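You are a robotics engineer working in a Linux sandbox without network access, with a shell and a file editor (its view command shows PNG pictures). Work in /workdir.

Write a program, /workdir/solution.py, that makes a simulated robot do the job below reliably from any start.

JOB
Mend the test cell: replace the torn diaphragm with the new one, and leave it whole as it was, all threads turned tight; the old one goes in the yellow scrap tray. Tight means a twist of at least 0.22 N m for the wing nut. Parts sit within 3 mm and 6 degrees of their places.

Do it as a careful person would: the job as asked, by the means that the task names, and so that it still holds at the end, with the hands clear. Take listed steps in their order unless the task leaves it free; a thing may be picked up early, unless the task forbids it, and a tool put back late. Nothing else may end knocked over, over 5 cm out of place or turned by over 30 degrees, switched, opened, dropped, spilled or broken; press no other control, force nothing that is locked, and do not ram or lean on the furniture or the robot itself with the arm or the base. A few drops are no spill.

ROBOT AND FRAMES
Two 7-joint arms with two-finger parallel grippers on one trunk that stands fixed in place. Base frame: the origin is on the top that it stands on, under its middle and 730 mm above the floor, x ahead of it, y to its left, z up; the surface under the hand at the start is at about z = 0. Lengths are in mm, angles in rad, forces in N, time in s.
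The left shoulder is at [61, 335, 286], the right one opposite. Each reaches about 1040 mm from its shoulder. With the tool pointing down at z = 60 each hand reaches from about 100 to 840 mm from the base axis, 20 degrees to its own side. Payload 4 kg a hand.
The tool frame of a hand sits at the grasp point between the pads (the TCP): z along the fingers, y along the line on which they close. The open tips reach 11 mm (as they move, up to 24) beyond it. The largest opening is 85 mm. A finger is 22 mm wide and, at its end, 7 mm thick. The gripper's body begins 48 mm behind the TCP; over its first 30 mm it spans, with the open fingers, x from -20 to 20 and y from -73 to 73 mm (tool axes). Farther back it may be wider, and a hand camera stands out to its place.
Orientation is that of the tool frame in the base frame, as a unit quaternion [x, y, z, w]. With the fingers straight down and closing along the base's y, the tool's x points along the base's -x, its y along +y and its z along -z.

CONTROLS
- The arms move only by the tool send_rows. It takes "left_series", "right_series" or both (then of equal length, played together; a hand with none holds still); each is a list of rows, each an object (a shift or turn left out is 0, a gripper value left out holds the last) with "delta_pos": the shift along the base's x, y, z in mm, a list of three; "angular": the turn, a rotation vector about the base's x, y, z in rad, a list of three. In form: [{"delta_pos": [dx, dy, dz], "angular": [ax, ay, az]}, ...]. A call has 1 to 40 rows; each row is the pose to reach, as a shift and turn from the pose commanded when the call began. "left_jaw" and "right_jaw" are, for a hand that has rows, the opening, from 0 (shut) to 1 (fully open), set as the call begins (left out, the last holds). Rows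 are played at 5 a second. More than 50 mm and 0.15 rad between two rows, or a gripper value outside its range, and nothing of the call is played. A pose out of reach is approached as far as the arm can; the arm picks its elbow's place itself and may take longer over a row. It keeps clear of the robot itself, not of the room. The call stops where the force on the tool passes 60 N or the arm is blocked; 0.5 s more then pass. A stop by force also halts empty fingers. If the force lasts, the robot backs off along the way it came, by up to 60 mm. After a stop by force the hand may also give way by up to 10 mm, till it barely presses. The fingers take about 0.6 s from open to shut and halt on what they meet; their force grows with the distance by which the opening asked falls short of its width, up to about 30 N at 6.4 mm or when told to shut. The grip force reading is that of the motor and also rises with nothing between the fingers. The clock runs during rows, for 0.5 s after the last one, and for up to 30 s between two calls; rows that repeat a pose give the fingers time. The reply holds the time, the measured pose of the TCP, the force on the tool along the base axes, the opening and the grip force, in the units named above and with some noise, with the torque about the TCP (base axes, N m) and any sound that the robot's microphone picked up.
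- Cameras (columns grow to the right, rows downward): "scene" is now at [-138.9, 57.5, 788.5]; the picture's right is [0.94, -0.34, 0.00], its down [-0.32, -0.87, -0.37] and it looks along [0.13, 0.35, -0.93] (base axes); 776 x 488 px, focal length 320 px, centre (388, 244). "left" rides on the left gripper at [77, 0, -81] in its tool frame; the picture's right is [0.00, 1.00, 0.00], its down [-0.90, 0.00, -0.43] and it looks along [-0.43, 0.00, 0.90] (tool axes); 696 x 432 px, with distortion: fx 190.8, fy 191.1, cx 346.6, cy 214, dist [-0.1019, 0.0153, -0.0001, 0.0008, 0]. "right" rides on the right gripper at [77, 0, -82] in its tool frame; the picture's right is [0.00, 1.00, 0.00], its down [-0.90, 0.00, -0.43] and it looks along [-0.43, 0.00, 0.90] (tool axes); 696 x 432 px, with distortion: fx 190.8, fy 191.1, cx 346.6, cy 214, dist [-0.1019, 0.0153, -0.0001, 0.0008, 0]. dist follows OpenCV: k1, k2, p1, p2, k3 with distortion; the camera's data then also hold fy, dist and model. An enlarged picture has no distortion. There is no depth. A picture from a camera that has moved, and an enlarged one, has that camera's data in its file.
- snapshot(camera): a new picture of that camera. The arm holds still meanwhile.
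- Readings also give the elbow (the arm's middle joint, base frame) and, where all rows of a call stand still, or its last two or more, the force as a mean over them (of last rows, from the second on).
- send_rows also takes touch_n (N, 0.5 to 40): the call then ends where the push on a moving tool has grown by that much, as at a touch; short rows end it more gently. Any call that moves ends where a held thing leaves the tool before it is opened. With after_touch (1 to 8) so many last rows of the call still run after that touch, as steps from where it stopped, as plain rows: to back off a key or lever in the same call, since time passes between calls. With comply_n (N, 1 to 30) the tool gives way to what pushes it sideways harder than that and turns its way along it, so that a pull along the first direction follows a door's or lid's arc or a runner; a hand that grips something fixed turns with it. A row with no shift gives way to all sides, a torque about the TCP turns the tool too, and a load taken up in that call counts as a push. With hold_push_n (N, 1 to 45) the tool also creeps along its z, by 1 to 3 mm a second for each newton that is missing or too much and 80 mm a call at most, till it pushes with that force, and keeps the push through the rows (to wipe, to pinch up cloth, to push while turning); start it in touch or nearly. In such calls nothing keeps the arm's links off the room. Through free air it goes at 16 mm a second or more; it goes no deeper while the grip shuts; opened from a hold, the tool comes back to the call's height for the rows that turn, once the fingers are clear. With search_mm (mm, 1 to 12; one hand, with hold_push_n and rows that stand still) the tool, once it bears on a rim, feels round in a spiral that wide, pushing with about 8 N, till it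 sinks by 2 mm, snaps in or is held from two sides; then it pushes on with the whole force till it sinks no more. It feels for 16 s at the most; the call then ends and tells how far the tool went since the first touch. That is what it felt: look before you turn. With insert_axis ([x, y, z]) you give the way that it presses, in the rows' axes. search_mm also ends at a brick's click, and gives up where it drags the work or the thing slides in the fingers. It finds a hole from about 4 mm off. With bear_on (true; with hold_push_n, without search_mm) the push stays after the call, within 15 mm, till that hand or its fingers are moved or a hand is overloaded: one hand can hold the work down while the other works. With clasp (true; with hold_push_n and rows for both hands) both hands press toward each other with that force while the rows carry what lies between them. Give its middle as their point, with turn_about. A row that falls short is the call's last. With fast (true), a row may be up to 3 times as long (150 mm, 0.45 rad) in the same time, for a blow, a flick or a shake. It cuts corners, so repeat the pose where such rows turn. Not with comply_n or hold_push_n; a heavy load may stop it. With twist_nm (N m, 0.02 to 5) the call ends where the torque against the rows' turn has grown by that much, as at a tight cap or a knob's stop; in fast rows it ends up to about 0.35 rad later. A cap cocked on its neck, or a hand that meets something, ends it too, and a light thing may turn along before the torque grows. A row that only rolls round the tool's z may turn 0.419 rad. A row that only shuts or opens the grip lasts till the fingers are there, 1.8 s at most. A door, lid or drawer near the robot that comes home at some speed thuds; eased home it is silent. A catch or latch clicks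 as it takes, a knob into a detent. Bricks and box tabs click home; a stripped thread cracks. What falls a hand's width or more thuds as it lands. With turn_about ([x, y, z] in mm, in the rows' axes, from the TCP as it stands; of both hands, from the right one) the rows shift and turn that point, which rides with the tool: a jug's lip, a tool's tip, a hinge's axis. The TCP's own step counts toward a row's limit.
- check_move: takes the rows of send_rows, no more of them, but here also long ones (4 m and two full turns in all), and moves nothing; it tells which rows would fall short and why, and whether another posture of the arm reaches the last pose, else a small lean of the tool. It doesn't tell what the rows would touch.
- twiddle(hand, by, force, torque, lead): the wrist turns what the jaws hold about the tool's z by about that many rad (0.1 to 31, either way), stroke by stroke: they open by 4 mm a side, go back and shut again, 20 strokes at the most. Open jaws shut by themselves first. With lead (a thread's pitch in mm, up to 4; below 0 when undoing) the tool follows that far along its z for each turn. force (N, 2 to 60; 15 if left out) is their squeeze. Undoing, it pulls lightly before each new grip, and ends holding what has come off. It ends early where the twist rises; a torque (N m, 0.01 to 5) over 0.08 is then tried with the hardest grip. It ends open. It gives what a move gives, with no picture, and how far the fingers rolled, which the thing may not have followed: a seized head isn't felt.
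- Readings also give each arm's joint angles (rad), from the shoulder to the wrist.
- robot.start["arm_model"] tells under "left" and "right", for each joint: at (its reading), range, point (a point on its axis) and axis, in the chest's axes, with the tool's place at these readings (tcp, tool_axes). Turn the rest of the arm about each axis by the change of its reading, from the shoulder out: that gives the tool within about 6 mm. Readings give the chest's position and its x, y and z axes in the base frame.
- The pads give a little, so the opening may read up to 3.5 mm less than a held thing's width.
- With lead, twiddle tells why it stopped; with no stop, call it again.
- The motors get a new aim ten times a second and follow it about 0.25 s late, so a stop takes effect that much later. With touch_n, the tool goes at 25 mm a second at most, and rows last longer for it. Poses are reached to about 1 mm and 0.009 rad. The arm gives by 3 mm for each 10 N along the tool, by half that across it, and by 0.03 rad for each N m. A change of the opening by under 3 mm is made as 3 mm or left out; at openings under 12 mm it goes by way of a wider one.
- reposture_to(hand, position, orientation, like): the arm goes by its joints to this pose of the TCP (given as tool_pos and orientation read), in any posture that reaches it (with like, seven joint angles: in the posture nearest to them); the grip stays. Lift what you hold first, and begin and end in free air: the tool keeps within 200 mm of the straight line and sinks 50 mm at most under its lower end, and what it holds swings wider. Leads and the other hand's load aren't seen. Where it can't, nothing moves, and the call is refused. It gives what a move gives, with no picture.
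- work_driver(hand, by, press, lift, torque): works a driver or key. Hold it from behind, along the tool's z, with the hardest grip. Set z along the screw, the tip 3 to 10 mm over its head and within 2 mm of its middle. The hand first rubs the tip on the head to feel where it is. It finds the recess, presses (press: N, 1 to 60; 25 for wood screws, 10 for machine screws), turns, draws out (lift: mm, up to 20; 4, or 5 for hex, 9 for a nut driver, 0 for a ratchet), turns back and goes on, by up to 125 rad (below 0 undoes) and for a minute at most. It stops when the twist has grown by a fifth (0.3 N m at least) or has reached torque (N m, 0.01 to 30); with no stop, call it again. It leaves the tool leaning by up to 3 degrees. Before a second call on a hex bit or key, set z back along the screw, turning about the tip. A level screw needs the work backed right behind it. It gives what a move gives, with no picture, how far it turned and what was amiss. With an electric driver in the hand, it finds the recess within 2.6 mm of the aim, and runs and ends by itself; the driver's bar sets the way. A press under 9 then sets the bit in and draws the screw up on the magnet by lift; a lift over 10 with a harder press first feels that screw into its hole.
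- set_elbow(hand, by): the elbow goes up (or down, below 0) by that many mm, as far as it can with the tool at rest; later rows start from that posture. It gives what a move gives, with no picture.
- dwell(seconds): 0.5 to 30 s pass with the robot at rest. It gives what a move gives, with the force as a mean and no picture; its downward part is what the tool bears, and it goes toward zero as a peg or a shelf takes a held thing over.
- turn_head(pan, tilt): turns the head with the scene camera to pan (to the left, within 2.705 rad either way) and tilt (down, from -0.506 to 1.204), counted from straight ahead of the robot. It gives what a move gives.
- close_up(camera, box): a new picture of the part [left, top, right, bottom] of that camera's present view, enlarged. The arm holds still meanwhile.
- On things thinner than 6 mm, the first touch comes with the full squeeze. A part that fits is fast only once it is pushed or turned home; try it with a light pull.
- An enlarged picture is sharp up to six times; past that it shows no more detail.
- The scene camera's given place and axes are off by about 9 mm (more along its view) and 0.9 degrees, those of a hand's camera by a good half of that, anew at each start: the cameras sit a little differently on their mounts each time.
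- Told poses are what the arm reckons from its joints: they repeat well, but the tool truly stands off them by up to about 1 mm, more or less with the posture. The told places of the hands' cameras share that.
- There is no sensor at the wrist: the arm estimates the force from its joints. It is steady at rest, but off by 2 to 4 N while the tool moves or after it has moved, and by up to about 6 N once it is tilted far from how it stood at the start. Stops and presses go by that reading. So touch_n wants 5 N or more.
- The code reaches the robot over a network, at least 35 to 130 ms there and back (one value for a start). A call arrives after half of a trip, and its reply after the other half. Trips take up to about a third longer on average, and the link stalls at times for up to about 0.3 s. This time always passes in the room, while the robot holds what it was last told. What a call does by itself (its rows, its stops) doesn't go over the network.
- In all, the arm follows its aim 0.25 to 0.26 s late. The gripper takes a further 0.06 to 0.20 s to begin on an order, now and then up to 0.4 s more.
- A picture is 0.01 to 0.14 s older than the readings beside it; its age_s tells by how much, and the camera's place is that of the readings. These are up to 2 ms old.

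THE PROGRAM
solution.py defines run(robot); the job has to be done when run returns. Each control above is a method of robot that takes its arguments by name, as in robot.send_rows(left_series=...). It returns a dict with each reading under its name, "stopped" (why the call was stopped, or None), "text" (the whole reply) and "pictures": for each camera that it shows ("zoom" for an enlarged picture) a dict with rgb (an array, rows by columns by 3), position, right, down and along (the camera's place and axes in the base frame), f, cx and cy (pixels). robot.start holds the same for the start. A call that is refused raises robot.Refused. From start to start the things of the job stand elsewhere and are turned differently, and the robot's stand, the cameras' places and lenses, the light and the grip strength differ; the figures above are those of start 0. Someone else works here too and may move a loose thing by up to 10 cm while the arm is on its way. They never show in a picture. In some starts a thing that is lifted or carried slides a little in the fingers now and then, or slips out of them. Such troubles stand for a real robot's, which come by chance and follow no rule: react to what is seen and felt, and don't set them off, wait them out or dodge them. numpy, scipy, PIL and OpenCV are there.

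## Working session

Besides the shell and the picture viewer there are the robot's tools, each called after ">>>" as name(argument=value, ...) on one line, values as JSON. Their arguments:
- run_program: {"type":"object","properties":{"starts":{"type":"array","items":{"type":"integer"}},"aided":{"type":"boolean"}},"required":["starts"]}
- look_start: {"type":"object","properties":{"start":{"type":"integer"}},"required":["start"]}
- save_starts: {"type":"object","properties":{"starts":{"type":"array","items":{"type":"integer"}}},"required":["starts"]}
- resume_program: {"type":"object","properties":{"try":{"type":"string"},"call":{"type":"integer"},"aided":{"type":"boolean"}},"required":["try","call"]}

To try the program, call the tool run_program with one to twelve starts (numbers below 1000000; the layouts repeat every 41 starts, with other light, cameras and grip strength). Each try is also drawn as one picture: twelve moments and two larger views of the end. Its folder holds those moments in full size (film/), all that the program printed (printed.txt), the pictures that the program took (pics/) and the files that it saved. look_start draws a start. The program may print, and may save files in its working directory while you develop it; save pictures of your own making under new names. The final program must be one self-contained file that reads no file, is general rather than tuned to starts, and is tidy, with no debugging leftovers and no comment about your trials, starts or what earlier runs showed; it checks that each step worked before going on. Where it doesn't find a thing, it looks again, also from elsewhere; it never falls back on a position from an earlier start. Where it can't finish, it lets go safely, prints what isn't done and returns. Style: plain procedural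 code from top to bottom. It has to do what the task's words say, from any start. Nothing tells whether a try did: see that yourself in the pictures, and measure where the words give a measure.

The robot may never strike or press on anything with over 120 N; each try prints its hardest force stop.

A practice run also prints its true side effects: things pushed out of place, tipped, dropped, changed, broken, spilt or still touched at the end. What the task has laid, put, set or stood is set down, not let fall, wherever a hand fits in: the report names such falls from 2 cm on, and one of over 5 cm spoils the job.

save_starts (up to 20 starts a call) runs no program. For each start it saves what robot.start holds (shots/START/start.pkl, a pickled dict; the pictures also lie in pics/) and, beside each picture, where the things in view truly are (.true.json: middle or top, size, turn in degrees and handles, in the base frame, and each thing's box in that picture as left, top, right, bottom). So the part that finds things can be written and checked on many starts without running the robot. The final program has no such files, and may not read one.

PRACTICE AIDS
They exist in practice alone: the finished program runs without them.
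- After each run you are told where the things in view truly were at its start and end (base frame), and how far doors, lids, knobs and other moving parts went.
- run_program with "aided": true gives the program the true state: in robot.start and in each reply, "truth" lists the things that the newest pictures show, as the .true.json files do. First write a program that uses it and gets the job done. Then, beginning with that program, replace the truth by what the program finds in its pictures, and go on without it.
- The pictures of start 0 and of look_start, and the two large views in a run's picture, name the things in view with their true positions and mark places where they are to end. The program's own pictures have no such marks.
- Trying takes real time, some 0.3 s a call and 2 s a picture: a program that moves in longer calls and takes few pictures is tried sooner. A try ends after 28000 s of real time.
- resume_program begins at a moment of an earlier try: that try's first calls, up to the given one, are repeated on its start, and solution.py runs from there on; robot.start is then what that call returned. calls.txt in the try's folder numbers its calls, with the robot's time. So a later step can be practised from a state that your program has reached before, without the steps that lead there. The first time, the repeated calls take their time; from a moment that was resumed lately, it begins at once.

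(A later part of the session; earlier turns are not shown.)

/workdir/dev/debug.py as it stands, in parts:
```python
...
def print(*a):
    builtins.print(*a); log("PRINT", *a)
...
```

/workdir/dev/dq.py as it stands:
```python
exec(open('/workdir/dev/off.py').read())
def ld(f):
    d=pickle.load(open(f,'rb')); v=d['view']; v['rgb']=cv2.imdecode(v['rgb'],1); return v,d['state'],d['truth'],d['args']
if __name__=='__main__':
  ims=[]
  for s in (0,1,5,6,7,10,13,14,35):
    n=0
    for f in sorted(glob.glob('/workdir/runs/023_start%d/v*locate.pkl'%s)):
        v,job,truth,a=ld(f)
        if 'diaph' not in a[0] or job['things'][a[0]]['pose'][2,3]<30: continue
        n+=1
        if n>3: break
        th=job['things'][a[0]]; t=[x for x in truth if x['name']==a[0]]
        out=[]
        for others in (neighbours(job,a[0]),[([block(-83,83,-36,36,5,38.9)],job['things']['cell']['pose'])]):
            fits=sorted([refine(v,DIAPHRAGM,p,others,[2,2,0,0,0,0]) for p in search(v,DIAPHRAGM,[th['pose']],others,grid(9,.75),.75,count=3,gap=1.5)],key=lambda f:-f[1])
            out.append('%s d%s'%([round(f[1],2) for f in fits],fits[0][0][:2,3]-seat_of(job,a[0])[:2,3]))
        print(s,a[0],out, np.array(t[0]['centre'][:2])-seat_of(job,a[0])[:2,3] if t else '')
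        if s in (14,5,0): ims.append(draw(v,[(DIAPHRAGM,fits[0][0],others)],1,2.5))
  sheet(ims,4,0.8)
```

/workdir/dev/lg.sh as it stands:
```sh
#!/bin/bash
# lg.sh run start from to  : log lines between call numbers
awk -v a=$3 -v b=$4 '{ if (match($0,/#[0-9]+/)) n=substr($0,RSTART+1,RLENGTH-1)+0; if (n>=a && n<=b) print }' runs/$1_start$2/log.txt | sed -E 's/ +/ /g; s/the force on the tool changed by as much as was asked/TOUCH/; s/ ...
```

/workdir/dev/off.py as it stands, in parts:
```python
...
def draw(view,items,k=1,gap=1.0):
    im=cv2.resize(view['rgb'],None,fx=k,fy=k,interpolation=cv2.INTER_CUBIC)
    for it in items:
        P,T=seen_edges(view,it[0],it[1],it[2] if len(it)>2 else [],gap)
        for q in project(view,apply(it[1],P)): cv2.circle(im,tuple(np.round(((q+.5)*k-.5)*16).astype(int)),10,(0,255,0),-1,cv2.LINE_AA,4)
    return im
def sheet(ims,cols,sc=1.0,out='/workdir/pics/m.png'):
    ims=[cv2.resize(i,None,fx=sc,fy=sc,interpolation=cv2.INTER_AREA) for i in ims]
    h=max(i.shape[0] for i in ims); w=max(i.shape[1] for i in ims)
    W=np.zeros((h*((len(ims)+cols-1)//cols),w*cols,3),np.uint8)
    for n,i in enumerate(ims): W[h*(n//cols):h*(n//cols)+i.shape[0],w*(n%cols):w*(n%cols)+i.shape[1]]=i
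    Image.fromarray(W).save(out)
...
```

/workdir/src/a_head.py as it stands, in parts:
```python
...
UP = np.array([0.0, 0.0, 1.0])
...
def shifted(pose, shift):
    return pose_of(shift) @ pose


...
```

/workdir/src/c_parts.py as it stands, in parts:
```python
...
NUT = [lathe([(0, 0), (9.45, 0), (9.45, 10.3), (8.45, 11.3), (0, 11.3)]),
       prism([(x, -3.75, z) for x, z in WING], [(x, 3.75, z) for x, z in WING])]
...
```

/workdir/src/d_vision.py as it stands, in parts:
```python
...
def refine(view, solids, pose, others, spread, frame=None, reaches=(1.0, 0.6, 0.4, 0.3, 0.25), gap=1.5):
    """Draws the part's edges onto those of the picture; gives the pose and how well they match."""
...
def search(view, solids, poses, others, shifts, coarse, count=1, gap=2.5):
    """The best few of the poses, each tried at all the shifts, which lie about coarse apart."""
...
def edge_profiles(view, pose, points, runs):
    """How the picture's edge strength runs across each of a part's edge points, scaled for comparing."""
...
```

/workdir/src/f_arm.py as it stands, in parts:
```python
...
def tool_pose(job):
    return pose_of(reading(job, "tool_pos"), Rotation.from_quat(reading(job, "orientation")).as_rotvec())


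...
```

View /workdir/pics/m.png

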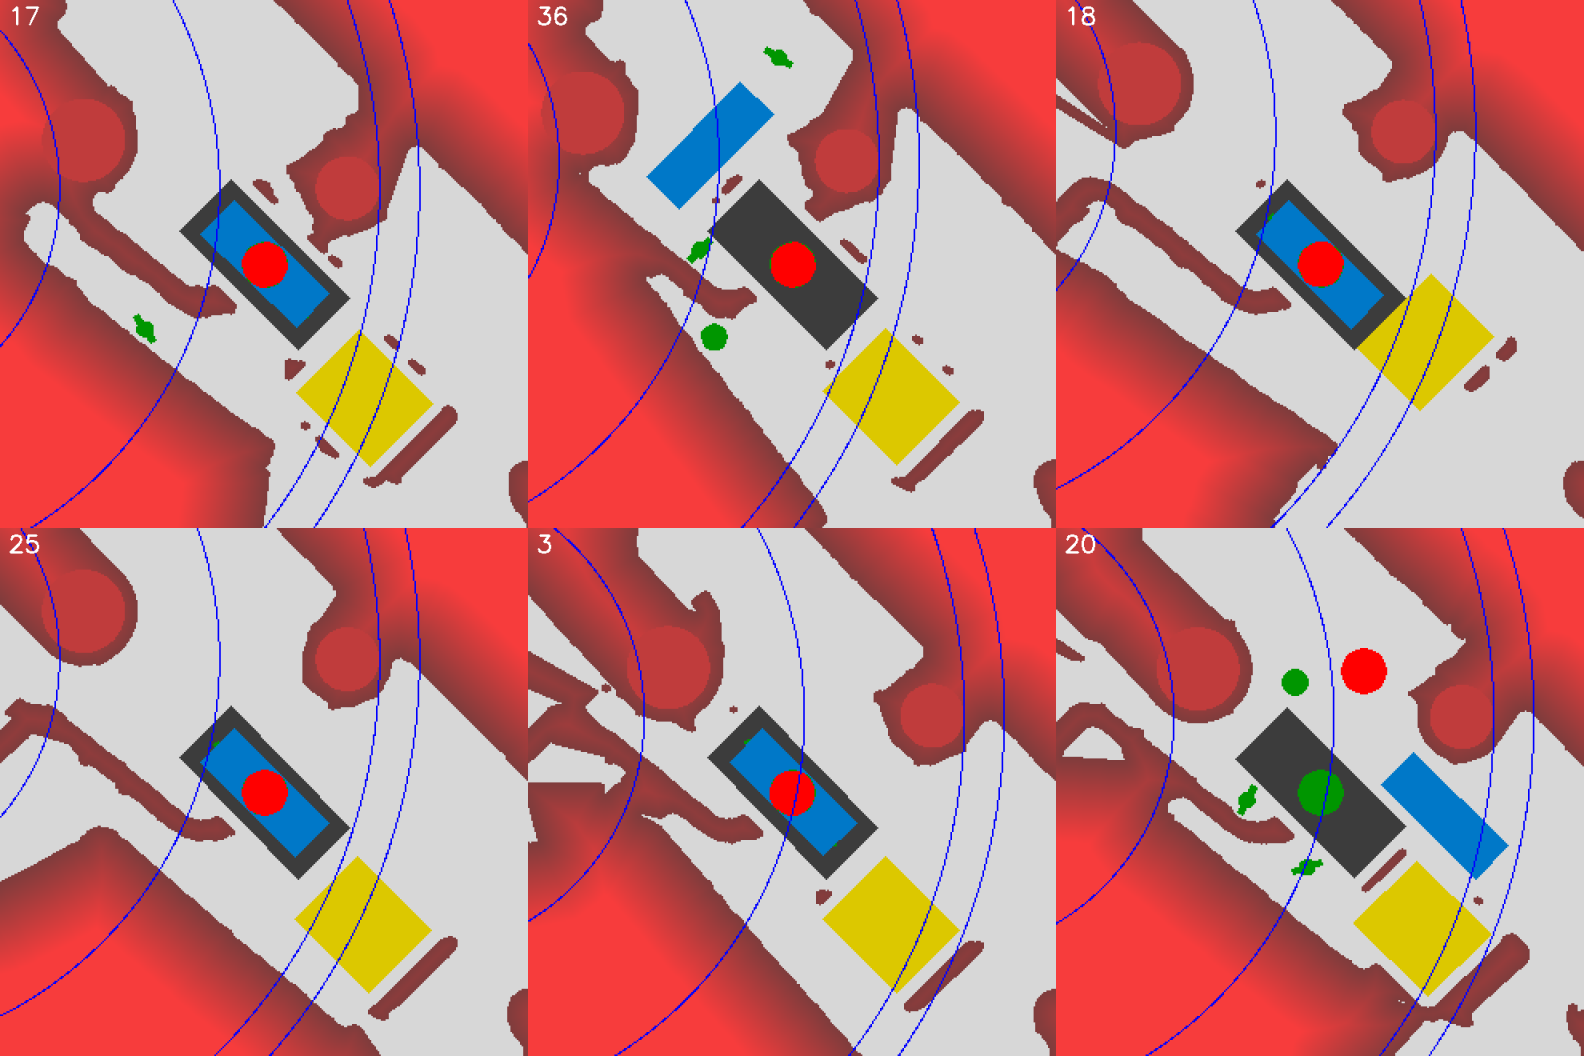

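```bash
cd /workdir && dev/lg.sh 024 14 477 600 200 | grep -v "touch_n': 12} $" | head -120
```

```text
 < locate ['cover'] #477 0.31 q [0.31, 0.3, 0.2] at [226.73 226.48 53. ] err [-0.27 0.48 0. ] yaw 45.2 true -135.0 tilt 0/0.0 cpu 1.5
 < release ['cover'] #477 True cpu 1.5
 < carry ['cover', 'seat'] #477 False checks 3 cpu 3.1
 > start_thread ['second wing nut'] #477
 > pick ['second wing nut', 'on_stud'] #477
 < plan_taking ['second wing nut'] #479 (([225.95, 127.76, 38. , -0.54, 0. ]), ([274.37, 274.57, 106. , 0.81, -0. ])) checks 2 cpu 0.0
 #480 send1 t730 [226. 225.8 142.1] az44.9 F [-0.2, -0.3, -1.1] Tz -0.17 o 65.6 e561 j3 -0.61 j7 -0.81 
 #481 send11 t733 [225.7 128.1 142.1] az-31.2 F [-2.4, 1.3, -1.1] Tz -0.05 o 36.4 e632 j3 -0.29 j7 -1.94 
 < locate ['second wing nut'] #482 0.31 q [0.31, 0.28, 0.27] at [225.22 128.01 0. ] err [-0.78 0.01 0. ] yaw -29.1 true 150.0 tilt 0/0.0 cpu 0.6
 #483 send2 t735 [225.7 128.1 67.5] az-29.2 F [-1.5, -0.7, 0.6] Tz 0.02 o 36.4 e600 j3 -0.28 j7 -1.95 
 #486 send3 t739 [224.9 128. 37.6] az-29.0 F [-0.4, -0.3, 1.1] Tz 0.01 o 8.0 e586 j3 -0.25 j7 -1.97 
 < note_grip ['second wing nut'] #487 False in hand [ 0.02 0. 37.6 ] n194 cpu 0.1
 #488 send3 t741 [225.3 127.6 143. ] az-29.0 F [-1.0, -0.8, -0.5] Tz -0.02 o 8.0 e631 j3 -0.32 j7 -1.92 
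 < pick ['second wing nut', 'on_stud'] #488 True checks 2 cpu 0.8
 > bring ['second wing nut', 'on_stud'] #488
 #490 send11 t744 [274.6 274.3 141.7] az46.8 F [-0.9, -0.6, 0.7] Tz 0.04 o 8.0 e516 j3 -0.57 j7 -0.65 
 > lower_onto [] #490
 < measure_sag [] #491 False second wing nut in hand [ 0.02 0. 37.6 ] err [-0.32 -0.6 4.1 ] yaw 46.7 true -133.0 tilt 2/0.4 cpu 0.1
 #492 send1 t745 [273.6 274.7 128. ] az46.2 F [-1.2, 0.5, -0.9] Tz -0.08 o 8.0 e513 j3 -0.59 j7 -0.69 
 #495 send9 t749 [273.8 274. 110.3] az46.7 F [-1.6, -2.9, 1.1] Tz -0.06 o 8.0 e504 j3 -0.58 j7 -0.68 {'touch_n': 6} STOP 5 : TOUCH; the commanded pose now lies on the row's line, as far along as the t
 #496 send8 t751 [273.8 274. 110.3] az46.7 F [-1.7, -3.3, 1.4] Tz -0.1 o 8.0 e504 j3 -0.58 j7 -0.68 {'touch_n': 10} STOP 7 : TOUCH; the commanded pose now lies on the row's line, as far along as the t
 #497 send1 t752 [275.4 278.3 134.6] az46.5 F [-1.3, -0.8, 3.0] Tz -0.02 o 8.0 e515 j3 -0.59 j7 -0.67 
 < measure_sag [] #498 False second wing nut in hand [ 0.02 0. 37.6 ] err [ 0.66 2.84 13.01] yaw 46.4 true -133.0 tilt 0/1.0 cpu 0.1
 #499 send1 t753 [274.2 271.5 118.8] az46.7 F [0.1, -0.3, 0.5] Tz -0.03 o 8.0 e507 j3 -0.58 j7 -0.67 
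 #502 send9 t756 [273.9 274.4 110.3] az46.2 F [-1.2, -1.7, 1.0] Tz 0.04 o 8.0 e504 j3 -0.57 j7 -0.68 {'touch_n': 6} STOP 4 : TOUCH; the commanded pose now lies on the row's line, as far along as the t
 #503 send8 t758 [273.9 274.4 110.3] az46.2 F [-1.2, -1.8, 1.2] Tz 0.05 o 8.0 e504 j3 -0.57 j7 -0.68 {'touch_n': 10} STOP 5 : TOUCH; the commanded pose now lies on the row's line, as far along as the 
 #504 send1 t758 [275.9 278.5 134.7] az46.2 F [-0.3, 0.3, 2.3] Tz -0.12 o 8.0 e514 j3 -0.58 j7 -0.67 
 < measure_sag [] #505 False second wing nut in hand [ 0.02 0. 37.6 ] err [ 1.13 3.97 13.1 ] yaw 46.0 true -134.0 tilt 0/0.8 cpu 0.1
 #506 send1 t760 [272.1 271.5 118.9] az46.8 F [0.5, 0.1, -0.5] Tz -0.06 o 8.0 e508 j3 -0.57 j7 -0.67 
 #509 send10 t763 [274.5 274.4 110.1] az46.7 F [-0.3, -0.3, 0.3] Tz 0.02 o 8.0 e507 j3 -0.56 j7 -0.67 {'touch_n': 6} STOP 6 : TOUCH; the commanded pose now lies on the row's line, as far along as the 
 #510 send8 t765 [274.5 274.4 110.1] az46.7 F [-0.2, -0.4, 0.5] Tz -0.02 o 8.0 e507 j3 -0.56 j7 -0.67 {'touch_n': 10} STOP 6 : TOUCH; the commanded pose now lies on the row's line, as far along as the
 #511 send1 t766 [274.5 277.4 132.6] az46.7 F [-0.3, 0.1, 2.1] Tz -0.17 o 8.0 e516 j3 -0.57 j7 -0.67 
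 < measure_sag [] #512 False second wing nut in hand [ 0.02 0. 37.6 ] err [ 0.84 3.87 12.01] yaw 46.6 true -133.0 tilt 0/0.8 cpu 0.1
 #513 send1 t767 [272.6 272.9 121.3] az46.7 F [-0.3, -0.4, 0.4] Tz -0.03 o 8.0 e509 j3 -0.56 j7 -0.66 
 #516 send9 t771 [274.4 274.2 110.3] az46.7 F [0.0, -0.3, 1.8] Tz -0.07 o 8.0 e509 j3 -0.56 j7 -0.68 {'touch_n': 6} STOP 6 : TOUCH; the commanded pose now lies on the row's line, as far along as the t
 #517 send8 t772 [274.4 274.2 110.3] az46.7 F [0.2, -0.3, 1.8] Tz -0.05 o 8.0 e510 j3 -0.55 j7 -0.68 {'touch_n': 10} STOP 7 : TOUCH; the commanded pose now lies on the row's line, as far along as the 
 #518 send1 t773 [272.9 277.2 131.6] az46.7 F [0.3, 0.5, 2.5] Tz 0.0 o 8.0 e518 j3 -0.56 j7 -0.67 
 < measure_sag [] #519 False second wing nut in hand [ 0.02 0. 37.6 ] err [ 1.32 2.71 11.01] yaw 46.6 true -133.0 tilt 0/1.0 cpu 0.1
 #520 send1 t775 [274.1 271.2 121.6] az46.7 F [-1.4, 0.4, -0.1] Tz 0.04 o 8.0 e511 j3 -0.56 j7 -0.66 
 #523 send9 t778 [274.4 274.2 110.5] az46.7 F [-0.6, 0.9, 2.6] Tz 0.07 o 8.0 e509 j3 -0.55 j7 -0.67 {'touch_n': 6} STOP 6 : TOUCH; the commanded pose now lies on the row's line, as far along as the to
 #524 send8 t780 [274.4 274.2 110.5] az46.7 F [-0.7, 0.9, 2.7] Tz 0.04 o 8.0 e509 j3 -0.55 j7 -0.67 {'touch_n': 10} STOP 7 : TOUCH; the commanded pose now lies on the row's line, as far along as the t
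 #525 send1 t781 [273.1 275.1 130.6] az46.7 F [-1.0, -0.5, 1.4] Tz -0.11 o 8.0 e517 j3 -0.55 j7 -0.66 
 < measure_sag [] #526 False second wing nut in hand [ 0.02 0. 37.6 ] err [ 0.31 2.51 11. ] yaw 46.6 true -133.0 tilt 0/0.7 cpu 0.1
 #527 send1 t782 [275.2 272.6 122.9] az46.2 F [-1.0, -0.2, 1.4] Tz 0.08 o 8.0 e513 j3 -0.54 j7 -0.67 
 #530 send10 t786 [274.3 274.5 110.4] az46.7 F [0.2, 0.7, 0.4] Tz 0.02 o 8.0 e509 j3 -0.54 j7 -0.66 {'touch_n': 6} STOP 6 : TOUCH; the commanded pose now lies on the row's line, as far along as the to
 #531 send8 t788 [274.3 274.5 110.4] az46.7 F [0.2, 0.5, 0.7] Tz 0.02 o 8.0 e509 j3 -0.54 j7 -0.66 {'touch_n': 10} STOP 7 : TOUCH; the commanded pose now lies on the row's line, as far along as the to
 #532 send1 t789 [275.8 274.2 130.2] az46.7 F [-0.8, -0.2, 1.0] Tz -0.11 o 8.0 e517 j3 -0.54 j7 -0.65 
 < measure_sag [] #533 False second wing nut in hand [ 0.02 0. 37.6 ] err [ 1.04 2.53 10.6 ] yaw 46.6 true -133.0 tilt 0/0.5 cpu 0.1
 #534 send1 t790 [273.2 273.7 122.7] az46.2 F [-0.1, 0.2, 1.6] Tz 0.05 o 8.0 e514 j3 -0.53 j7 -0.66 
 #537 send9 t793 [274.5 274.4 110.8] az46.7 F [-0.3, -0.8, 0.5] Tz 0.04 o 8.0 e511 j3 -0.53 j7 -0.66 {'touch_n': 6} STOP 3 : TOUCH; the commanded pose now lies on the row's line, as far along as the t
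 #538 send8 t795 [274.5 274.5 110.8] az46.7 F [-0.2, -0.8, 1.0] Tz 0.04 o 8.0 e511 j3 -0.53 j7 -0.66 {'touch_n': 10} STOP 6 : TOUCH; the commanded pose now lies on the row's line, as far along as the 
 #539 send1 t796 [274.3 274. 126.5] az46.7 F [-0.9, -0.8, -0.7] Tz -0.11 o 8.0 e516 j3 -0.53 j7 -0.65 
 < measure_sag [] #540 False second wing nut in hand [ 0.02 0. 37.6 ] err [-0.34 0.17 4.9 ] yaw 46.6 true -133.0 tilt 0/0.3 cpu 0.1
 #541 send1 t797 [276.2 275.4 125.4] az46.1 F [-1.6, -0.7, 0.4] Tz -0.08 o 8.0 e515 j3 -0.53 j7 -0.66 
 #544 send8 t801 [274.8 274.4 110.8] az46.7 F [-2.6, -2.4, 1.9] Tz 0.07 o 8.0 e510 j3 -0.52 j7 -0.65 {'touch_n': 6} STOP 5 : TOUCH; the commanded pose now lies on the row's line, as far along as the t
 #545 send8 t803 [274.8 274.4 110.8] az46.7 F [-1.8, -1.0, 1.8] Tz 0.05 o 8.0 e510 j3 -0.52 j7 -0.65 {'touch_n': 10} STOP 6 : TOUCH; the commanded pose now lies on the row's line, as far along as the 
 #546 send1 t804 [277.9 277.5 134.7] az46.5 F [-0.5, -1.0, 2.9] Tz -0.14 o 8.0 e519 j3 -0.52 j7 -0.64 
 < measure_sag [] #547 False second wing nut in hand [ 0.02 0. 37.6 ] err [ 2.24 4.07 14.11] yaw 46.4 true -133.0 tilt 0/1.1 cpu 0.1
 #548 send1 t805 [272.1 273.9 118.5] az46.6 F [-0.1, -0.8, 0.5] Tz 0.0 o 8.0 e510 j3 -0.52 j7 -0.65 
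 #551 send9 t808 [274.4 274.7 110.9] az46.2 F [0.6, -2.6, 1.0] Tz 0.06 o 8.0 e509 j3 -0.51 j7 -0.66 {'touch_n': 6} STOP 5 : TOUCH; the commanded pose now lies on the row's line, as far along as the to
 #552 send8 t810 [274.4 274.6 110.9] az46.1 F [0.6, -3.1, 1.2] Tz 0.04 o 8.0 e509 j3 -0.50 j7 -0.66 {'touch_n': 10} STOP 6 : TOUCH; the commanded pose now lies on the row's line, as far along as the t
 #553 send1 t811 [273.2 279.8 134.4] az46.2 F [-1.2, 0.7, 3.6] Tz -0.07 o 8.0 e520 j3 -0.51 j7 -0.65 
 < measure_sag [] #554 False second wing nut in hand [ 0.02 0. 37.6 ] err [ 1.48 4.4 12.81] yaw 46.0 true -134.0 tilt 0/1.1 cpu 0.1
 #555 send1 t812 [273.2 272.4 118.8] az46.7 F [-0.3, -0.7, -0.3] Tz -0.14 o 8.0 e513 j3 -0.51 j7 -0.64 
 #558 send8 t815 [274.4 274.5 111.5] az46.1 F [-0.4, -2.4, 1.5] Tz 0.03 o 8.0 e510 j3 -0.50 j7 -0.66 {'touch_n': 6} STOP 4 : TOUCH; the commanded pose now lies on the row's line, as far along as the t
 #559 send8 t817 [274.4 274.5 111.5] az46.1 F [-0.2, -2.6, 1.8] Tz 0.04 o 8.0 e510 j3 -0.50 j7 -0.66 {'touch_n': 10} STOP 6 : TOUCH; the commanded pose now lies on the row's line, as far along as the 
 #560 send1 t818 [271.8 278.2 131.5] az46.2 F [-0.6, -0.7, 1.7] Tz -0.06 o 8.0 e520 j3 -0.50 j7 -0.65 
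 < measure_sag [] #561 False second wing nut in hand [ 0.02 0. 37.6 ] err [ 1.08 3.69 11.91] yaw 46.0 true -134.0 tilt 0/0.9 cpu 0.1
 #562 send1 t819 [272.9 272. 121.4] az46.5 F [0.2, 0.4, 0.6] Tz 0.07 o 8.0 e515 j3 -0.50 j7 -0.64 
 #565 send9 t822 [274.1 274.2 111.7] az46.4 F [0.3, -1.1, 0.3] Tz -0.04 o 8.0 e512 j3 -0.49 j7 -0.65 {'touch_n': 6} STOP 5 : TOUCH; the commanded pose now lies on the row's line, as far along as the t
 #566 send9 t824 [274. 274.2 111.7] az46.4 F [0.4, -1.2, 0.3] Tz -0.07 o 8.0 e512 j3 -0.49 j7 -0.65 {'touch_n': 10} STOP 7 : TOUCH; the commanded pose now lies on the row's line, as far along as the t
 #567 send1 t825 [271.2 275.5 130.2] az46.5 F [-1.1, 0.0, 1.8] Tz 0.0 o 8.0 e519 j3 -0.50 j7 -0.64 
 < measure_sag [] #568 False second wing nut in hand [ 0.02 0. 37.6 ] err [ 0.3 1.81 11.6 ] yaw 46.4 true -133.0 tilt 0/0.6 cpu 0.1
 #569 send1 t826 [274.2 271.4 122.7] az46.5 F [-1.6, 0.1, 0.4] Tz -0.11 o 8.0 e516 j3 -0.49 j7 -0.64 
 #572 send9 t830 [273.2 273.3 112.4] az46.5 F [0.8, -0.8, 1.2] Tz -0.05 o 8.0 e513 j3 -0.48 j7 -0.65 {'touch_n': 6} STOP 5 : TOUCH; the commanded pose now lies on the row's line, as far along as the t
 #573 send9 t832 [273.2 273.3 112.4] az46.5 F [0.8, -0.7, 1.6] Tz -0.05 o 8.0 e514 j3 -0.48 j7 -0.65 {'touch_n': 10} STOP 7 : TOUCH; the commanded pose now lies on the row's line, as far along as the 
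 #574 send1 t832 [271.9 274.2 130.2] az46.5 F [-0.5, -0.3, 1.7] Tz -0.1 o 8.0 e523 j3 -0.49 j7 -0.64 
 < measure_sag [] #575 False second wing nut in hand [ 0.02 0. 37.6 ] err [-0.81 0.65 11.6 ] yaw 46.4 true -134.0 tilt 1/0.8 cpu 0.1
 #576 send1 t834 [274.4 271.2 122.5] az46.4 F [-0.9, 0.4, 0.1] Tz 0.0 o 8.0 e517 j3 -0.48 j7 -0.64 
 #579 send9 t837 [273.5 273.4 112.2] az46.5 F [-0.5, -0.4, 1.4] Tz -0.06 o 8.0 e517 j3 -0.48 j7 -0.64 {'touch_n': 6} STOP 5 : TOUCH; the commanded pose now lies on the row's line, as far along as the 
 #580 send9 t839 [273.5 273.4 112.2] az46.7 F [-0.3, -0.7, 1.6] Tz -0.03 o 8.0 e517 j3 -0.48 j7 -0.64 {'touch_n': 10} STOP 7 : TOUCH; the commanded pose now lies on the row's line, as far along as the
 #581 send1 t840 [274.2 272.2 124.9] az46.5 F [-0.5, -0.9, -0.6] Tz 0.03 o 8.0 e520 j3 -0.48 j7 -0.64 
 < measure_sag [] #582 False second wing nut in hand [ 0.02 0. 37.6 ] err [-0.46 -1.58 5.3 ] yaw 46.4 true -133.0 tilt 0/0.3 cpu 0.1
 #583 send1 t841 [275.1 273.8 128.8] az46.7 F [-0.5, -0.9, -1.2] Tz -0.08 o 8.0 e518 j3 -0.48 j7 -0.63 
 #586 send9 t844 [273.6 273.3 113. ] az46.7 F [-1.7, 0.3, 0.9] Tz -0.06 o 8.0 e515 j3 -0.47 j7 -0.64 {'touch_n': 6} STOP 4 : TOUCH; the commanded pose now lies on the row's line, as far along as the t
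 #587 send9 t846 [273.6 273.3 113. ] az46.7 F [-1.7, 0.4, 0.8] Tz -0.05 o 8.0 e515 j3 -0.47 j7 -0.63 {'touch_n': 10} STOP 6 : TOUCH; the commanded pose now lies on the row's line, as far along as the 
 #588 send1 t847 [276.5 274.6 130.7] az46.6 F [-0.8, 0.4, 1.2] Tz -0.18 o 8.0 e522 j3 -0.47 j7 -0.62 
 < measure_sag [] #589 False second wing nut in hand [ 0.02 0. 37.6 ] err [ 0.77 1.99 12.1 ] yaw 46.4 true -133.0 tilt 0/0.6 cpu 0.1
 #590 send1 t848 [274. 273.1 121.7] az46.7 F [-0.7, 0.7, 0.3] Tz 0.05 o 8.0 e515 j3 -0.47 j7 -0.62 
 #593 send10 t852 [275.9 274.3 113.7] az46.7 F [-1.1, 0.1, 1.5] Tz 0.16 o 8.0 e514 j3 -0.47 j7 -0.62 {'touch_n': 6} STOP 4 : TOUCH; the commanded pose now lies on the row's line, as far along as the t
 #594 send10 t854 [273.7 273.7 113. ] az46.8 F [-2.6, -1.8, 1.3] Tz 0.02 o 8.0 e514 j3 -0.46 j7 -0.62 {'touch_n': 10} STOP 6 : TOUCH; the commanded pose now lies on the row's line, as far along as the
 #595 send1 t854 [277.4 276.4 133.3] az46.7 F [-0.5, -1.4, 2.1] Tz -0.09 o 8.0 e522 j3 -0.47 j7 -0.62 
 < lower_onto [] #595 False off goal [ 3.35 2.47 27.71] cpu 1.5
 #596 send1 t855 [276. 274. 135.8] az46.7 F [0.0, 0.1, -1.1] Tz -0.17 o 8.0 e522 j3 -0.47 j7 -0.62 
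 < bring ['second wing nut', 'on_stud'] #596 False checks 1 cpu 1.6
 > bring ['second wing nut', 'parking'] #596
 #598 send1 t857 [275.9 273.9 142.3] az46.7 F [-0.3, 0.4, -1.9] Tz -0.05 o 8.0 e524 j3 -0.47 j7 -0.61 
 #599 send11 t860 [226. 127.3 143.1] az-30.1 F [-0.5, 0.6, -1.0] Tz 0.05 o 8.0 e635 j3 -0.18 j7 -1.87 
 > lower_onto [] #599
 < measure_sag [] #600 False second wing nut in hand [ 0.02 0. 37.6 ] err [-0.74 0.16 7.5 ] yaw -30.2 true 150.0 tilt 0/0.3 cpu 0.1
```

```bash
cd /workdir && ls runs/024_start17/pics | grep right.png | tail -12 | tr '\n' ' '; ls runs/024_start36/pics | grep right.png | tail -12| tr '\n' ' '; ls runs/024_start17/film
```

```text
037_right.png 041_right.png 379_right.png 388_right.png 613_right.png 621_right.png 628_right.png 636_right.png 645_right.png 652_right.png 660_right.png 667_right.png 427_right.png 431_right.png 442_right.png 531_right.png 540_right.png 550_right.png 554_right.png 558_right.png 562_right.png 567_right.png 572_right.png 576_right.png 00_0s.png
01_52s.png
02_75s.png
03_111s.png
04_167s.png
05_218s.png
06_308s.png
07_388s.png
08_535s.png
09_740s.png
10_825s.png
11_955s.png
```

```bash
cd /workdir && for f in runs/014_start11/log.txt runs/016_start4/log.txt runs/019_start36/log.txt; do echo == $f; grep -n -B6 -A10 "slipped" $f | grep "send\|TRUTH\|PRINT\|locate" | sed -E 's/ +/ /g' | cut -c1-190 | head -12; done; dev/lg.sh 024 18 444 450; dev/lg.sh 024 3 120 140; grep -n "TRUTH" runs/024_start25/log.txt | tail -4;  grep -n "TRUTH piston" runs/024_start18/log.txt
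```

```text
== runs/014_start11/log.txt
== runs/016_start4/log.txt
878- #773 send1 t1070 [203.1 202.5 143. ] az-34.8 F [0.1, 1.1, -0.6] Tz -0.12 o 0.0 e547 j3 1.01 j7 -1.36 
879- #774 send9 t1073 [256.7 143.8 141.6] az30.0 F [0.5, 1.2, 0.8] Tz -0.12 o 0.0 e597 j3 0.77 j7 -0.20 
881: PRINT The second wing nut has slipped out of the fingers.
884- #776 send3 t1077 [256.6 143.9 141.8] az30.0 F [0.7, -0.2, -0.7] Tz -0.2 o 20.1 e622 j3 0.26 j7 -0.50 
885- #777 send2 t1078 [256.3 143.4 219.9] az30.0 F [-0.1, 0.1, -1.5] Tz -0.15 o 20.1 e643 j3 0.26 j7 -0.53 
== runs/019_start36/log.txt
209- #189 send2 t346 [ 40.2 156.1 61.3] az-45.6 F [1.6, -0.8, -1.7] Tz 0.03 o 44.2 e592 j3 0.48 j7 -2.02 
210- #190 send2 t347 [ 40.6 156.7 55. ] az-45.2 F [2.1, -0.7, 0.3] Tz 0.07 o 43.5 e590 j3 0.45 j7 -2.03 {'touch_n': 12} 
211- #191 send2 t348 [ 40.2 158.5 61.6] az-45.6 F [0.7, -0.2, 11.1] Tz 0.02 o 26.9 e592 j3 0.45 j7 -2.04 {'touch_n': 12} stopped in row 2 (right hand): the force on the tool changed by as mu
212- #192 send8 t349 [ 40.4 157.8 61.5] az-45.6 F [1.9, 0.8, 0.5] Tz 0.09 o 0.0 e593 j3 0.45 j7 -2.04 {'touch_n': 12} stopped in row 3 (right hand): the force on the tool changed by as much 
213: PRINT The cover has slipped out of the fingers.
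215- #193 send2 t350 [ 40. 157.5 138.7] az-45.6 F [1.2, -0.8, 0.5] Tz -0.02 o 0.0 e624 j3 0.51 j7 -2.10 
219- #196 send14 t355 [ 41. 157.7 137.6] az60.1 F [1.7, -0.3, 0.0] Tz 0.08 o 64.6 e635 j3 0.02 j7 -0.55 
220- #197 TRUTH cell cover [36.0, 149.0, 19.0] yaw 145.0 tilt 0
221- < locate ['cover'] #197 True q [0.58, 0.34, 0.29] at [ 35.51 149.29 0. ] err [-0.49 0.29 0. ] yaw -35.4 true 145.0 tilt 0/0.0 checks 0 cpu 1.2
223- #200 send1 t358 [ 35. 149.5 138.7] az60.0 F [1.4, 0.4, 0.2] Tz 0.05 o 64.6 e638 j3 0.02 j7 -0.56 
 #444 send3 t681 [183.7 282.9 55. ] az-15.1 F [-0.5, -0.7, 1.0] Tz -0.12 o 49.9 e511 j3 -0.27 j7 -1.78 {'touch_n': 12} 
 #445 send4 t683 [184.2 284.6 35.9] az-15.2 F [1.1, -0.8, 1.5] Tz 0.05 o 49.9 e503 j3 -0.26 j7 -1.79 {'touch_n': 12} 
 #446 send3 t684 [184.3 284.5 36. ] az-15.2 F [1.2, -0.6, 1.7] Tz 0.05 o 31.9 e503 j3 -0.26 j7 -1.79 
 < note_grip ['spring'] #447 False in hand [-0.26 0. 36. ] n642 cpu 0.1
 #448 send2 t686 [183.5 284.2 116.9] az-15.1 F [-0.3, -1.4, 1.4] Tz 0.24 o 22.3 e535 j3 -0.27 j7 -1.77 
 < pick ['spring', 'seat'] #448 True checks 2 cpu 1.6
 > bring ['spring', 'seat'] #448
 #450 send9 t686 [184.3 284.4 117.5] az-14.7 F [0.4, -2.1, 0.7] Tz -0.02 o 0.0 e535 j3 -0.27 j7 -1.76 STOP 1 : the held thing left the tool
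 PRINT The spring has slipped out of the fingers.
 < bring ['spring', 'seat'] #450 False checks 1 cpu 0.1
 > pick ['spring', 'seat'] #450
 #120 send10 t218 [108. 107.6 118.8] az59.7 F [1.2, 1.3, -0.5] Tz 0.16 o 8.1 e629 j3 -0.62 j7 -0.83 
 #121 send1 t218 [108.5 107.2 146.5] az59.7 F [1.5, 0.6, -0.3] Tz 0.19 o 8.1 e639 j3 -0.64 j7 -0.81 
 < unscrew ['first wing nut'] #121 False cpu 1.0
 > carry ['first wing nut', 'parking'] #121
 > bring ['first wing nut', 'parking'] #121
 #122 CHK 13 [-34.62 209.2 142.02] az60 lean0 right hand would fall short: row 10, 11 (row 10: the arm would meet the other arm; short by 39.0 mm and 0.0 rad; another posture of the arm reaches the la
 #123 CHK 13 [-34.73 209.29 142.02] az45 lean0 right hand would fall short: row 10, 11 (row 10: the arm would meet the other arm; short by 41.0 mm and 0.0 rad; another posture of the arm reaches the l
 #125 send7 t221 [-35.1 212.9 145.4] az89.6 F [1.4, -0.5, -0.1] Tz 0.0 o 8.1 e575 j3 -0.70 j7 -0.56 
 #126 send1 t222 [-34.1 212.9 142.5] az89.5 F [0.6, -0.3, 2.7] Tz 0.04 o 8.1 e573 j3 -0.69 j7 -0.56 
 > lower_onto [] #126
 #127 TRUTH square bung [-315.0, -67.0, 9.0] yaw -136.0 tilt 0
 < measure_sag [] #127 False first wing nut in hand [ 0.54 -0. 37.37] err [0.93 0.31 0.13] yaw 89.5 true 90.0 tilt 0/0.4 cpu 0.1
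 #128 send2 t223 [-34.5 213. 57.2] az90.0 F [1.7, 1.4, 1.9] Tz 0.12 o 7.3 e538 j3 -0.65 j7 -0.62 
 #129 send2 t224 [-34.4 211.7 53.3] az90.0 F [2.0, 2.3, 1.1] Tz 0.05 o 0.0 e536 j3 -0.64 j7 -0.63 {'touch_n': 12} STOP 2 : the held thing left the tool
 PRINT The first wing nut has slipped out of the fingers.
 #130 send2 t225 [-34.3 212.8 51.7] az90.0 F [2.3, 1.7, 2.9] Tz 0.0 o 0.0 e535 j3 -0.64 j7 -0.63 {'touch_n': 12} 
 #131 send2 t226 [-34.1 212.8 51.8] az89.5 F [2.4, 0.9, 1.9] Tz 0.05 o 0.0 e534 j3 -0.64 j7 -0.63 {'touch_n': 12} STOP 2 : TOUCH; the commanded pose now lies on the row's line, as far along as the too
 #132 send5 t228 [-34.3 213.2 51.8] az89.5 F [2.0, 1.0, 1.3] Tz -0.09 o 0.0 e534 j3 -0.63 j7 -0.63 {'touch_n': 12} STOP 5 : TOUCH; the commanded pose now lies on the row's line, as far along as the to
 < lower_onto [] #132 False cpu 0.1
 #133 send3 t229 [-34.4 212.9 141.7] az89.5 F [0.0, -0.1, 0.3] Tz 0.11 o 0.0 e575 j3 -0.69 j7 -0.56 
 < bring ['first wing nut', 'parking'] #133 False checks 3 cpu 0.7
 > pick ['first wing nut', 'parking'] #133
 #135 CHK 11 [-34.33 209.68 142. ] az60 lean0 right hand would fall short: row 3, 4, 5, 8, 9 (row 3: the arm would meet the other arm; short by 78.0 mm and 0.0 rad; another posture of the arm reaches 
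 #136 CHK 12 [-34.33 209.68 142. ] az45 lean0 right hand would fall short: row 3, 4, 5, 6, 7, 8, 9, 10 (row 3: the arm would meet the other arm; short by 0.0 mm and 0.244 rad; another posture of the a
 < plan_taking ['first wing nut'] #137 (([-34.45, 212.4 , 38. , 1.57, 0. ]), ([-34.33, 213.18, 38. , 1.57, 0. ])) checks 4 cpu 0.1
 #138 send1 t231 [-34.6 212.7 141.6] az90.0 F [0.5, -0.2, 1.1] Tz 0.14 o 35.9 e573 j3 -0.69 j7 -0.56 
 #139 TRUTH wing nut [-30.0, 215.0, 14.0] yaw 91.0 tilt 0
 < locate ['first wing nut'] #139 0.44 q [0.44, 0.41, 0.3] at [-29.89 214.82 -0. ] err [ 0.11 -0.18 -0. ] yaw 92.8 true 91.0 tilt 0/0.0 cpu 0.4
407:      #337 TRUTH hose plug [511.0, 740.0, 8.0] yaw 122.0 tilt 90
420:      #345 TRUTH torn diaphragm [391.0, 335.0, 14.0] yaw -120.0 tilt 0
457:      #371 TRUTH new diaphragm [227.0, 226.0, 46.0] yaw 134.0 tilt 0
536:     #430 TRUTH spring [59.0, 100.0, 15.0] yaw -136.0 tilt 0
361:      #306 TRUTH piston [170.0, 86.0, 14.0] yaw -135.0 tilt 0
509:      #412 TRUTH piston [110.0, 52.0, 14.0] yaw -136.0 tilt 0
```

```bash
cd /workdir && python3 - <<'E'
exec(open('/workdir/dev/off.py').read())
a=np.array(Image.open('runs/024_start17/pics/636_right.png').convert('RGB')); b=np.array(Image.open('runs/024_start36/pics/572_right.png').convert('RGB'))
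c=np.array(Image.open('runs/024_start17/film/11_955s.png').convert('RGB'))
print(c.shape)
sheet([a,b,cv2.resize(b[120:260,240:466],None,fx=3,fy=3,interpolation=cv2.INTER_CUBIC),cv2.resize(c,(696,432))],2,1)
E
```

```text
(400, 640, 3)
```

View /workdir/pics/m.png

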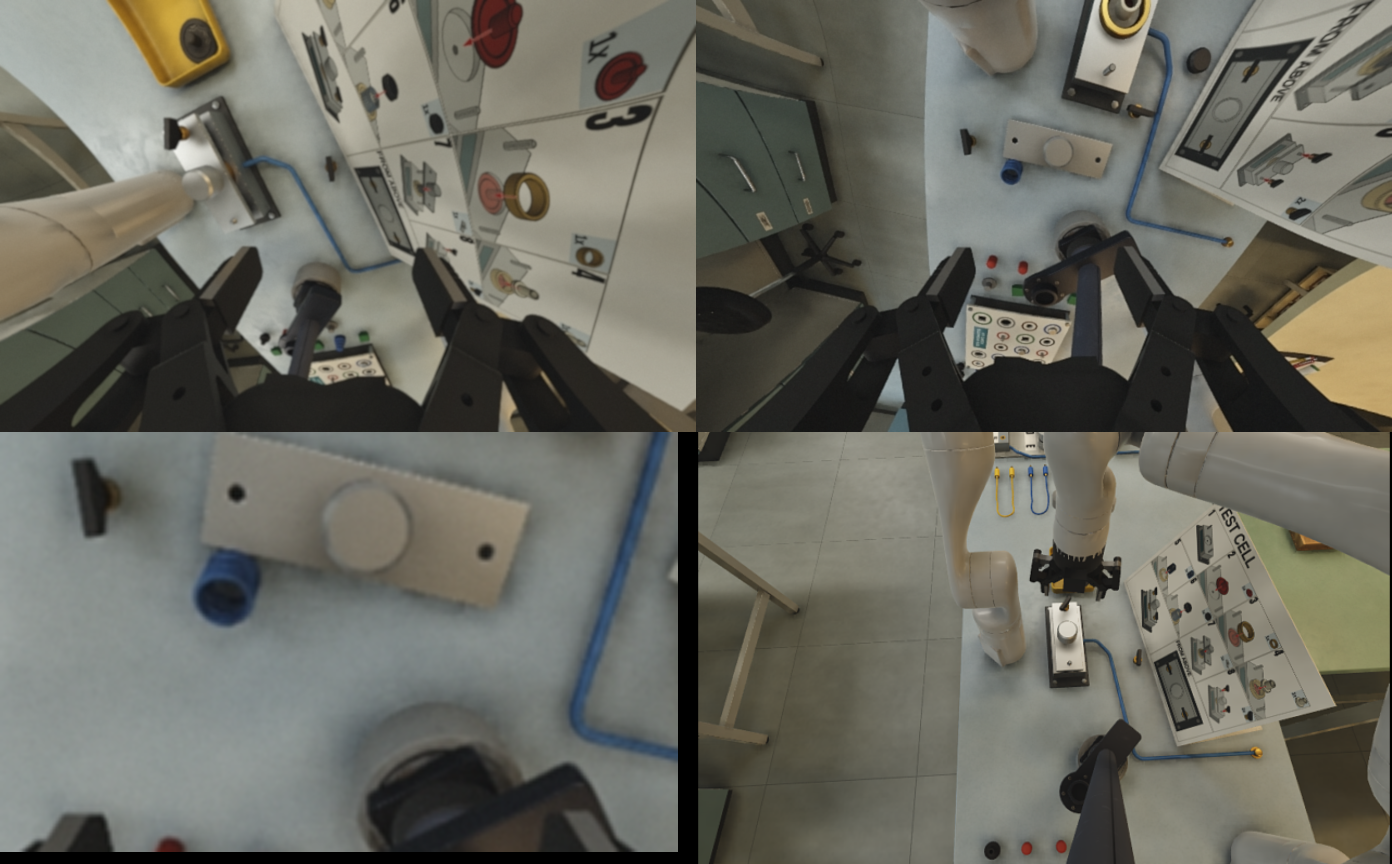

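```bash
cd /workdir && grep -h "< measure_sag" runs/02[34]_*/log.txt | python3 -c "
import sys,re,collections
import numpy as np
for l in sys.stdin:
    m=re.search(r'#(\d+) False (.*) in hand \[(.*?)\] err \[(.*?)\]',l)
    if m:
        e=np.fromstring(m.group(4),sep=' ')
        if abs(e[2])>1.8 and abs(e[2])<4.5: print(l.strip()[:150])
" | head -20
cat > /tmp/a.py <<'E'
exec(open('/workdir/dev/dq.py').read().split("if __name__")[0])
ims=[]
for f in ('v0487_note_grip','v0491_measure_sag'):
    v,job,truth,a=ld('/workdir/runs/024_start14/%s.pkl'%f); held=job['held']; pose=tool_pose(job)@held['pose']
    ims.append(draw(v,[(NUT,pose)],1,2))
    sags=np.arange(-2,8,.5)
    print(np.array([edge_profiles(v,shifted(pose,-s*UP),*held['edges'])@held['look'] for s in sags]))
    print([round(refine(v,NUT,shifted(pose,-s*UP),[],[.5,.5,0,0,0,0.02])[1],2) for s in sags])
sheet(ims,2,1)
E
python3 /tmp/a.py
```

```text
< measure_sag [] #618 False first wing nut in hand [-0.1   0.   37.95] err [-0.41 -1.21  4.45] yaw 73.4 true 73.0 tilt 0/0.5 checks 0 cpu 0.1
< measure_sag [] #123 False first wing nut in hand [ 0.91 -0.   35.98] err [-0.17  0.93  1.93] yaw 45.0 true 45.0 tilt 0/0.4 checks 0 cpu 0.1
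< measure_sag [] #247 False second wing nut in hand [-0.3 -0.  37.6] err [ 0.23 -0.68  3.5 ] yaw 135.0 true -45.0 tilt 0/0.2 checks 0 cpu 0.1
< measure_sag [] #208 False second wing nut in hand [ 0.2   0.   37.88] err [ 0.39 -0.05  3.42] yaw -30.0 true 150.0 tilt 1/0.3 checks 0 cpu 0.1
< measure_sag [] #491 False second wing nut in hand [ 0.02  0.   37.6 ] err [-0.32 -0.6   4.1 ] yaw 46.7 true -133.0 tilt 2/0.4 checks 0 cpu 0.1
< measure_sag [] #621 False second wing nut in hand [-0.72  0.   37.4 ] err [-0.66  0.05  3.4 ] yaw 45.7 true -134.0 tilt 0/0.6 checks 0 cpu 0.1
< measure_sag [] #670 False second wing nut in hand [-0.72  0.   37.4 ] err [ 0.33 -0.11  3.9 ] yaw 45.8 true -134.0 tilt 1/0.7 checks 0 cpu 0.1
< measure_sag [] #691 False second wing nut in hand [-0.72  0.   37.4 ] err [-0.24 -0.08  4.1 ] yaw 45.9 true -134.0 tilt 0/0.3 checks 0 cpu 0.1
< measure_sag [] #338 False torn diaphragm in hand [-0.33 -0.   33.3 ] err [ 1.03  1.52 -1.9 ] yaw -90.0 true 89.0 tilt 1/0.5 checks 0 cpu 0.1
< measure_sag [] #348 False torn diaphragm in hand [-2.39  0.   33.84] err [-0.51  0.17 -1.94] yaw 45.3 true -135.0 tilt 1/0.4 checks 0 cpu 0.1
< measure_sag [] #562 False first wing nut in hand [ 0.09  0.   38.4 ] err [-0.53 -0.    3.  ] yaw 53.0 true 53.0 tilt 0/0.3 checks 0 cpu 0.1
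< measure_sag [] #508 False second wing nut in hand [ 0.4  0.  37.5] err [-0.57  0.11  3.1 ] yaw 46.2 true -134.0 tilt 1/0.3 checks 0 cpu 0.1
< measure_sag [] #515 False second wing nut in hand [ 0.4  0.  37.5] err [0.28 0.49 3.2 ] yaw 46.6 true -133.0 tilt 0/0.0 checks 0 cpu 0.1
[0.6  0.63 0.71 0.84 0.98 0.83 0.7  0.59 0.51 0.45 0.41 0.38 0.35 0.33 0.32 0.32 0.32 0.31 0.31 0.3 ]
[0.2, 0.2, 0.2, 0.22, 0.23, 0.22, 0.26, 0.25, 0.23, 0.19, 0.18, 0.15, 0.14, 0.13, 0.11, 0.13, 0.13, 0.1, 0.1, 0.1]
[0.24 0.26 0.29 0.31 0.32 0.34 0.34 0.34 0.32 0.31 0.34 0.39 0.42 0.45 0.45 0.41 0.36 0.3  0.27 0.22]
[0.27, 0.29, 0.25, 0.28, 0.26, 0.24, 0.27, 0.25, 0.25, 0.24, 0.28, 0.23, 0.27, 0.26, 0.23, 0.25, 0.24, 0.24, 0.24, 0.18]
```

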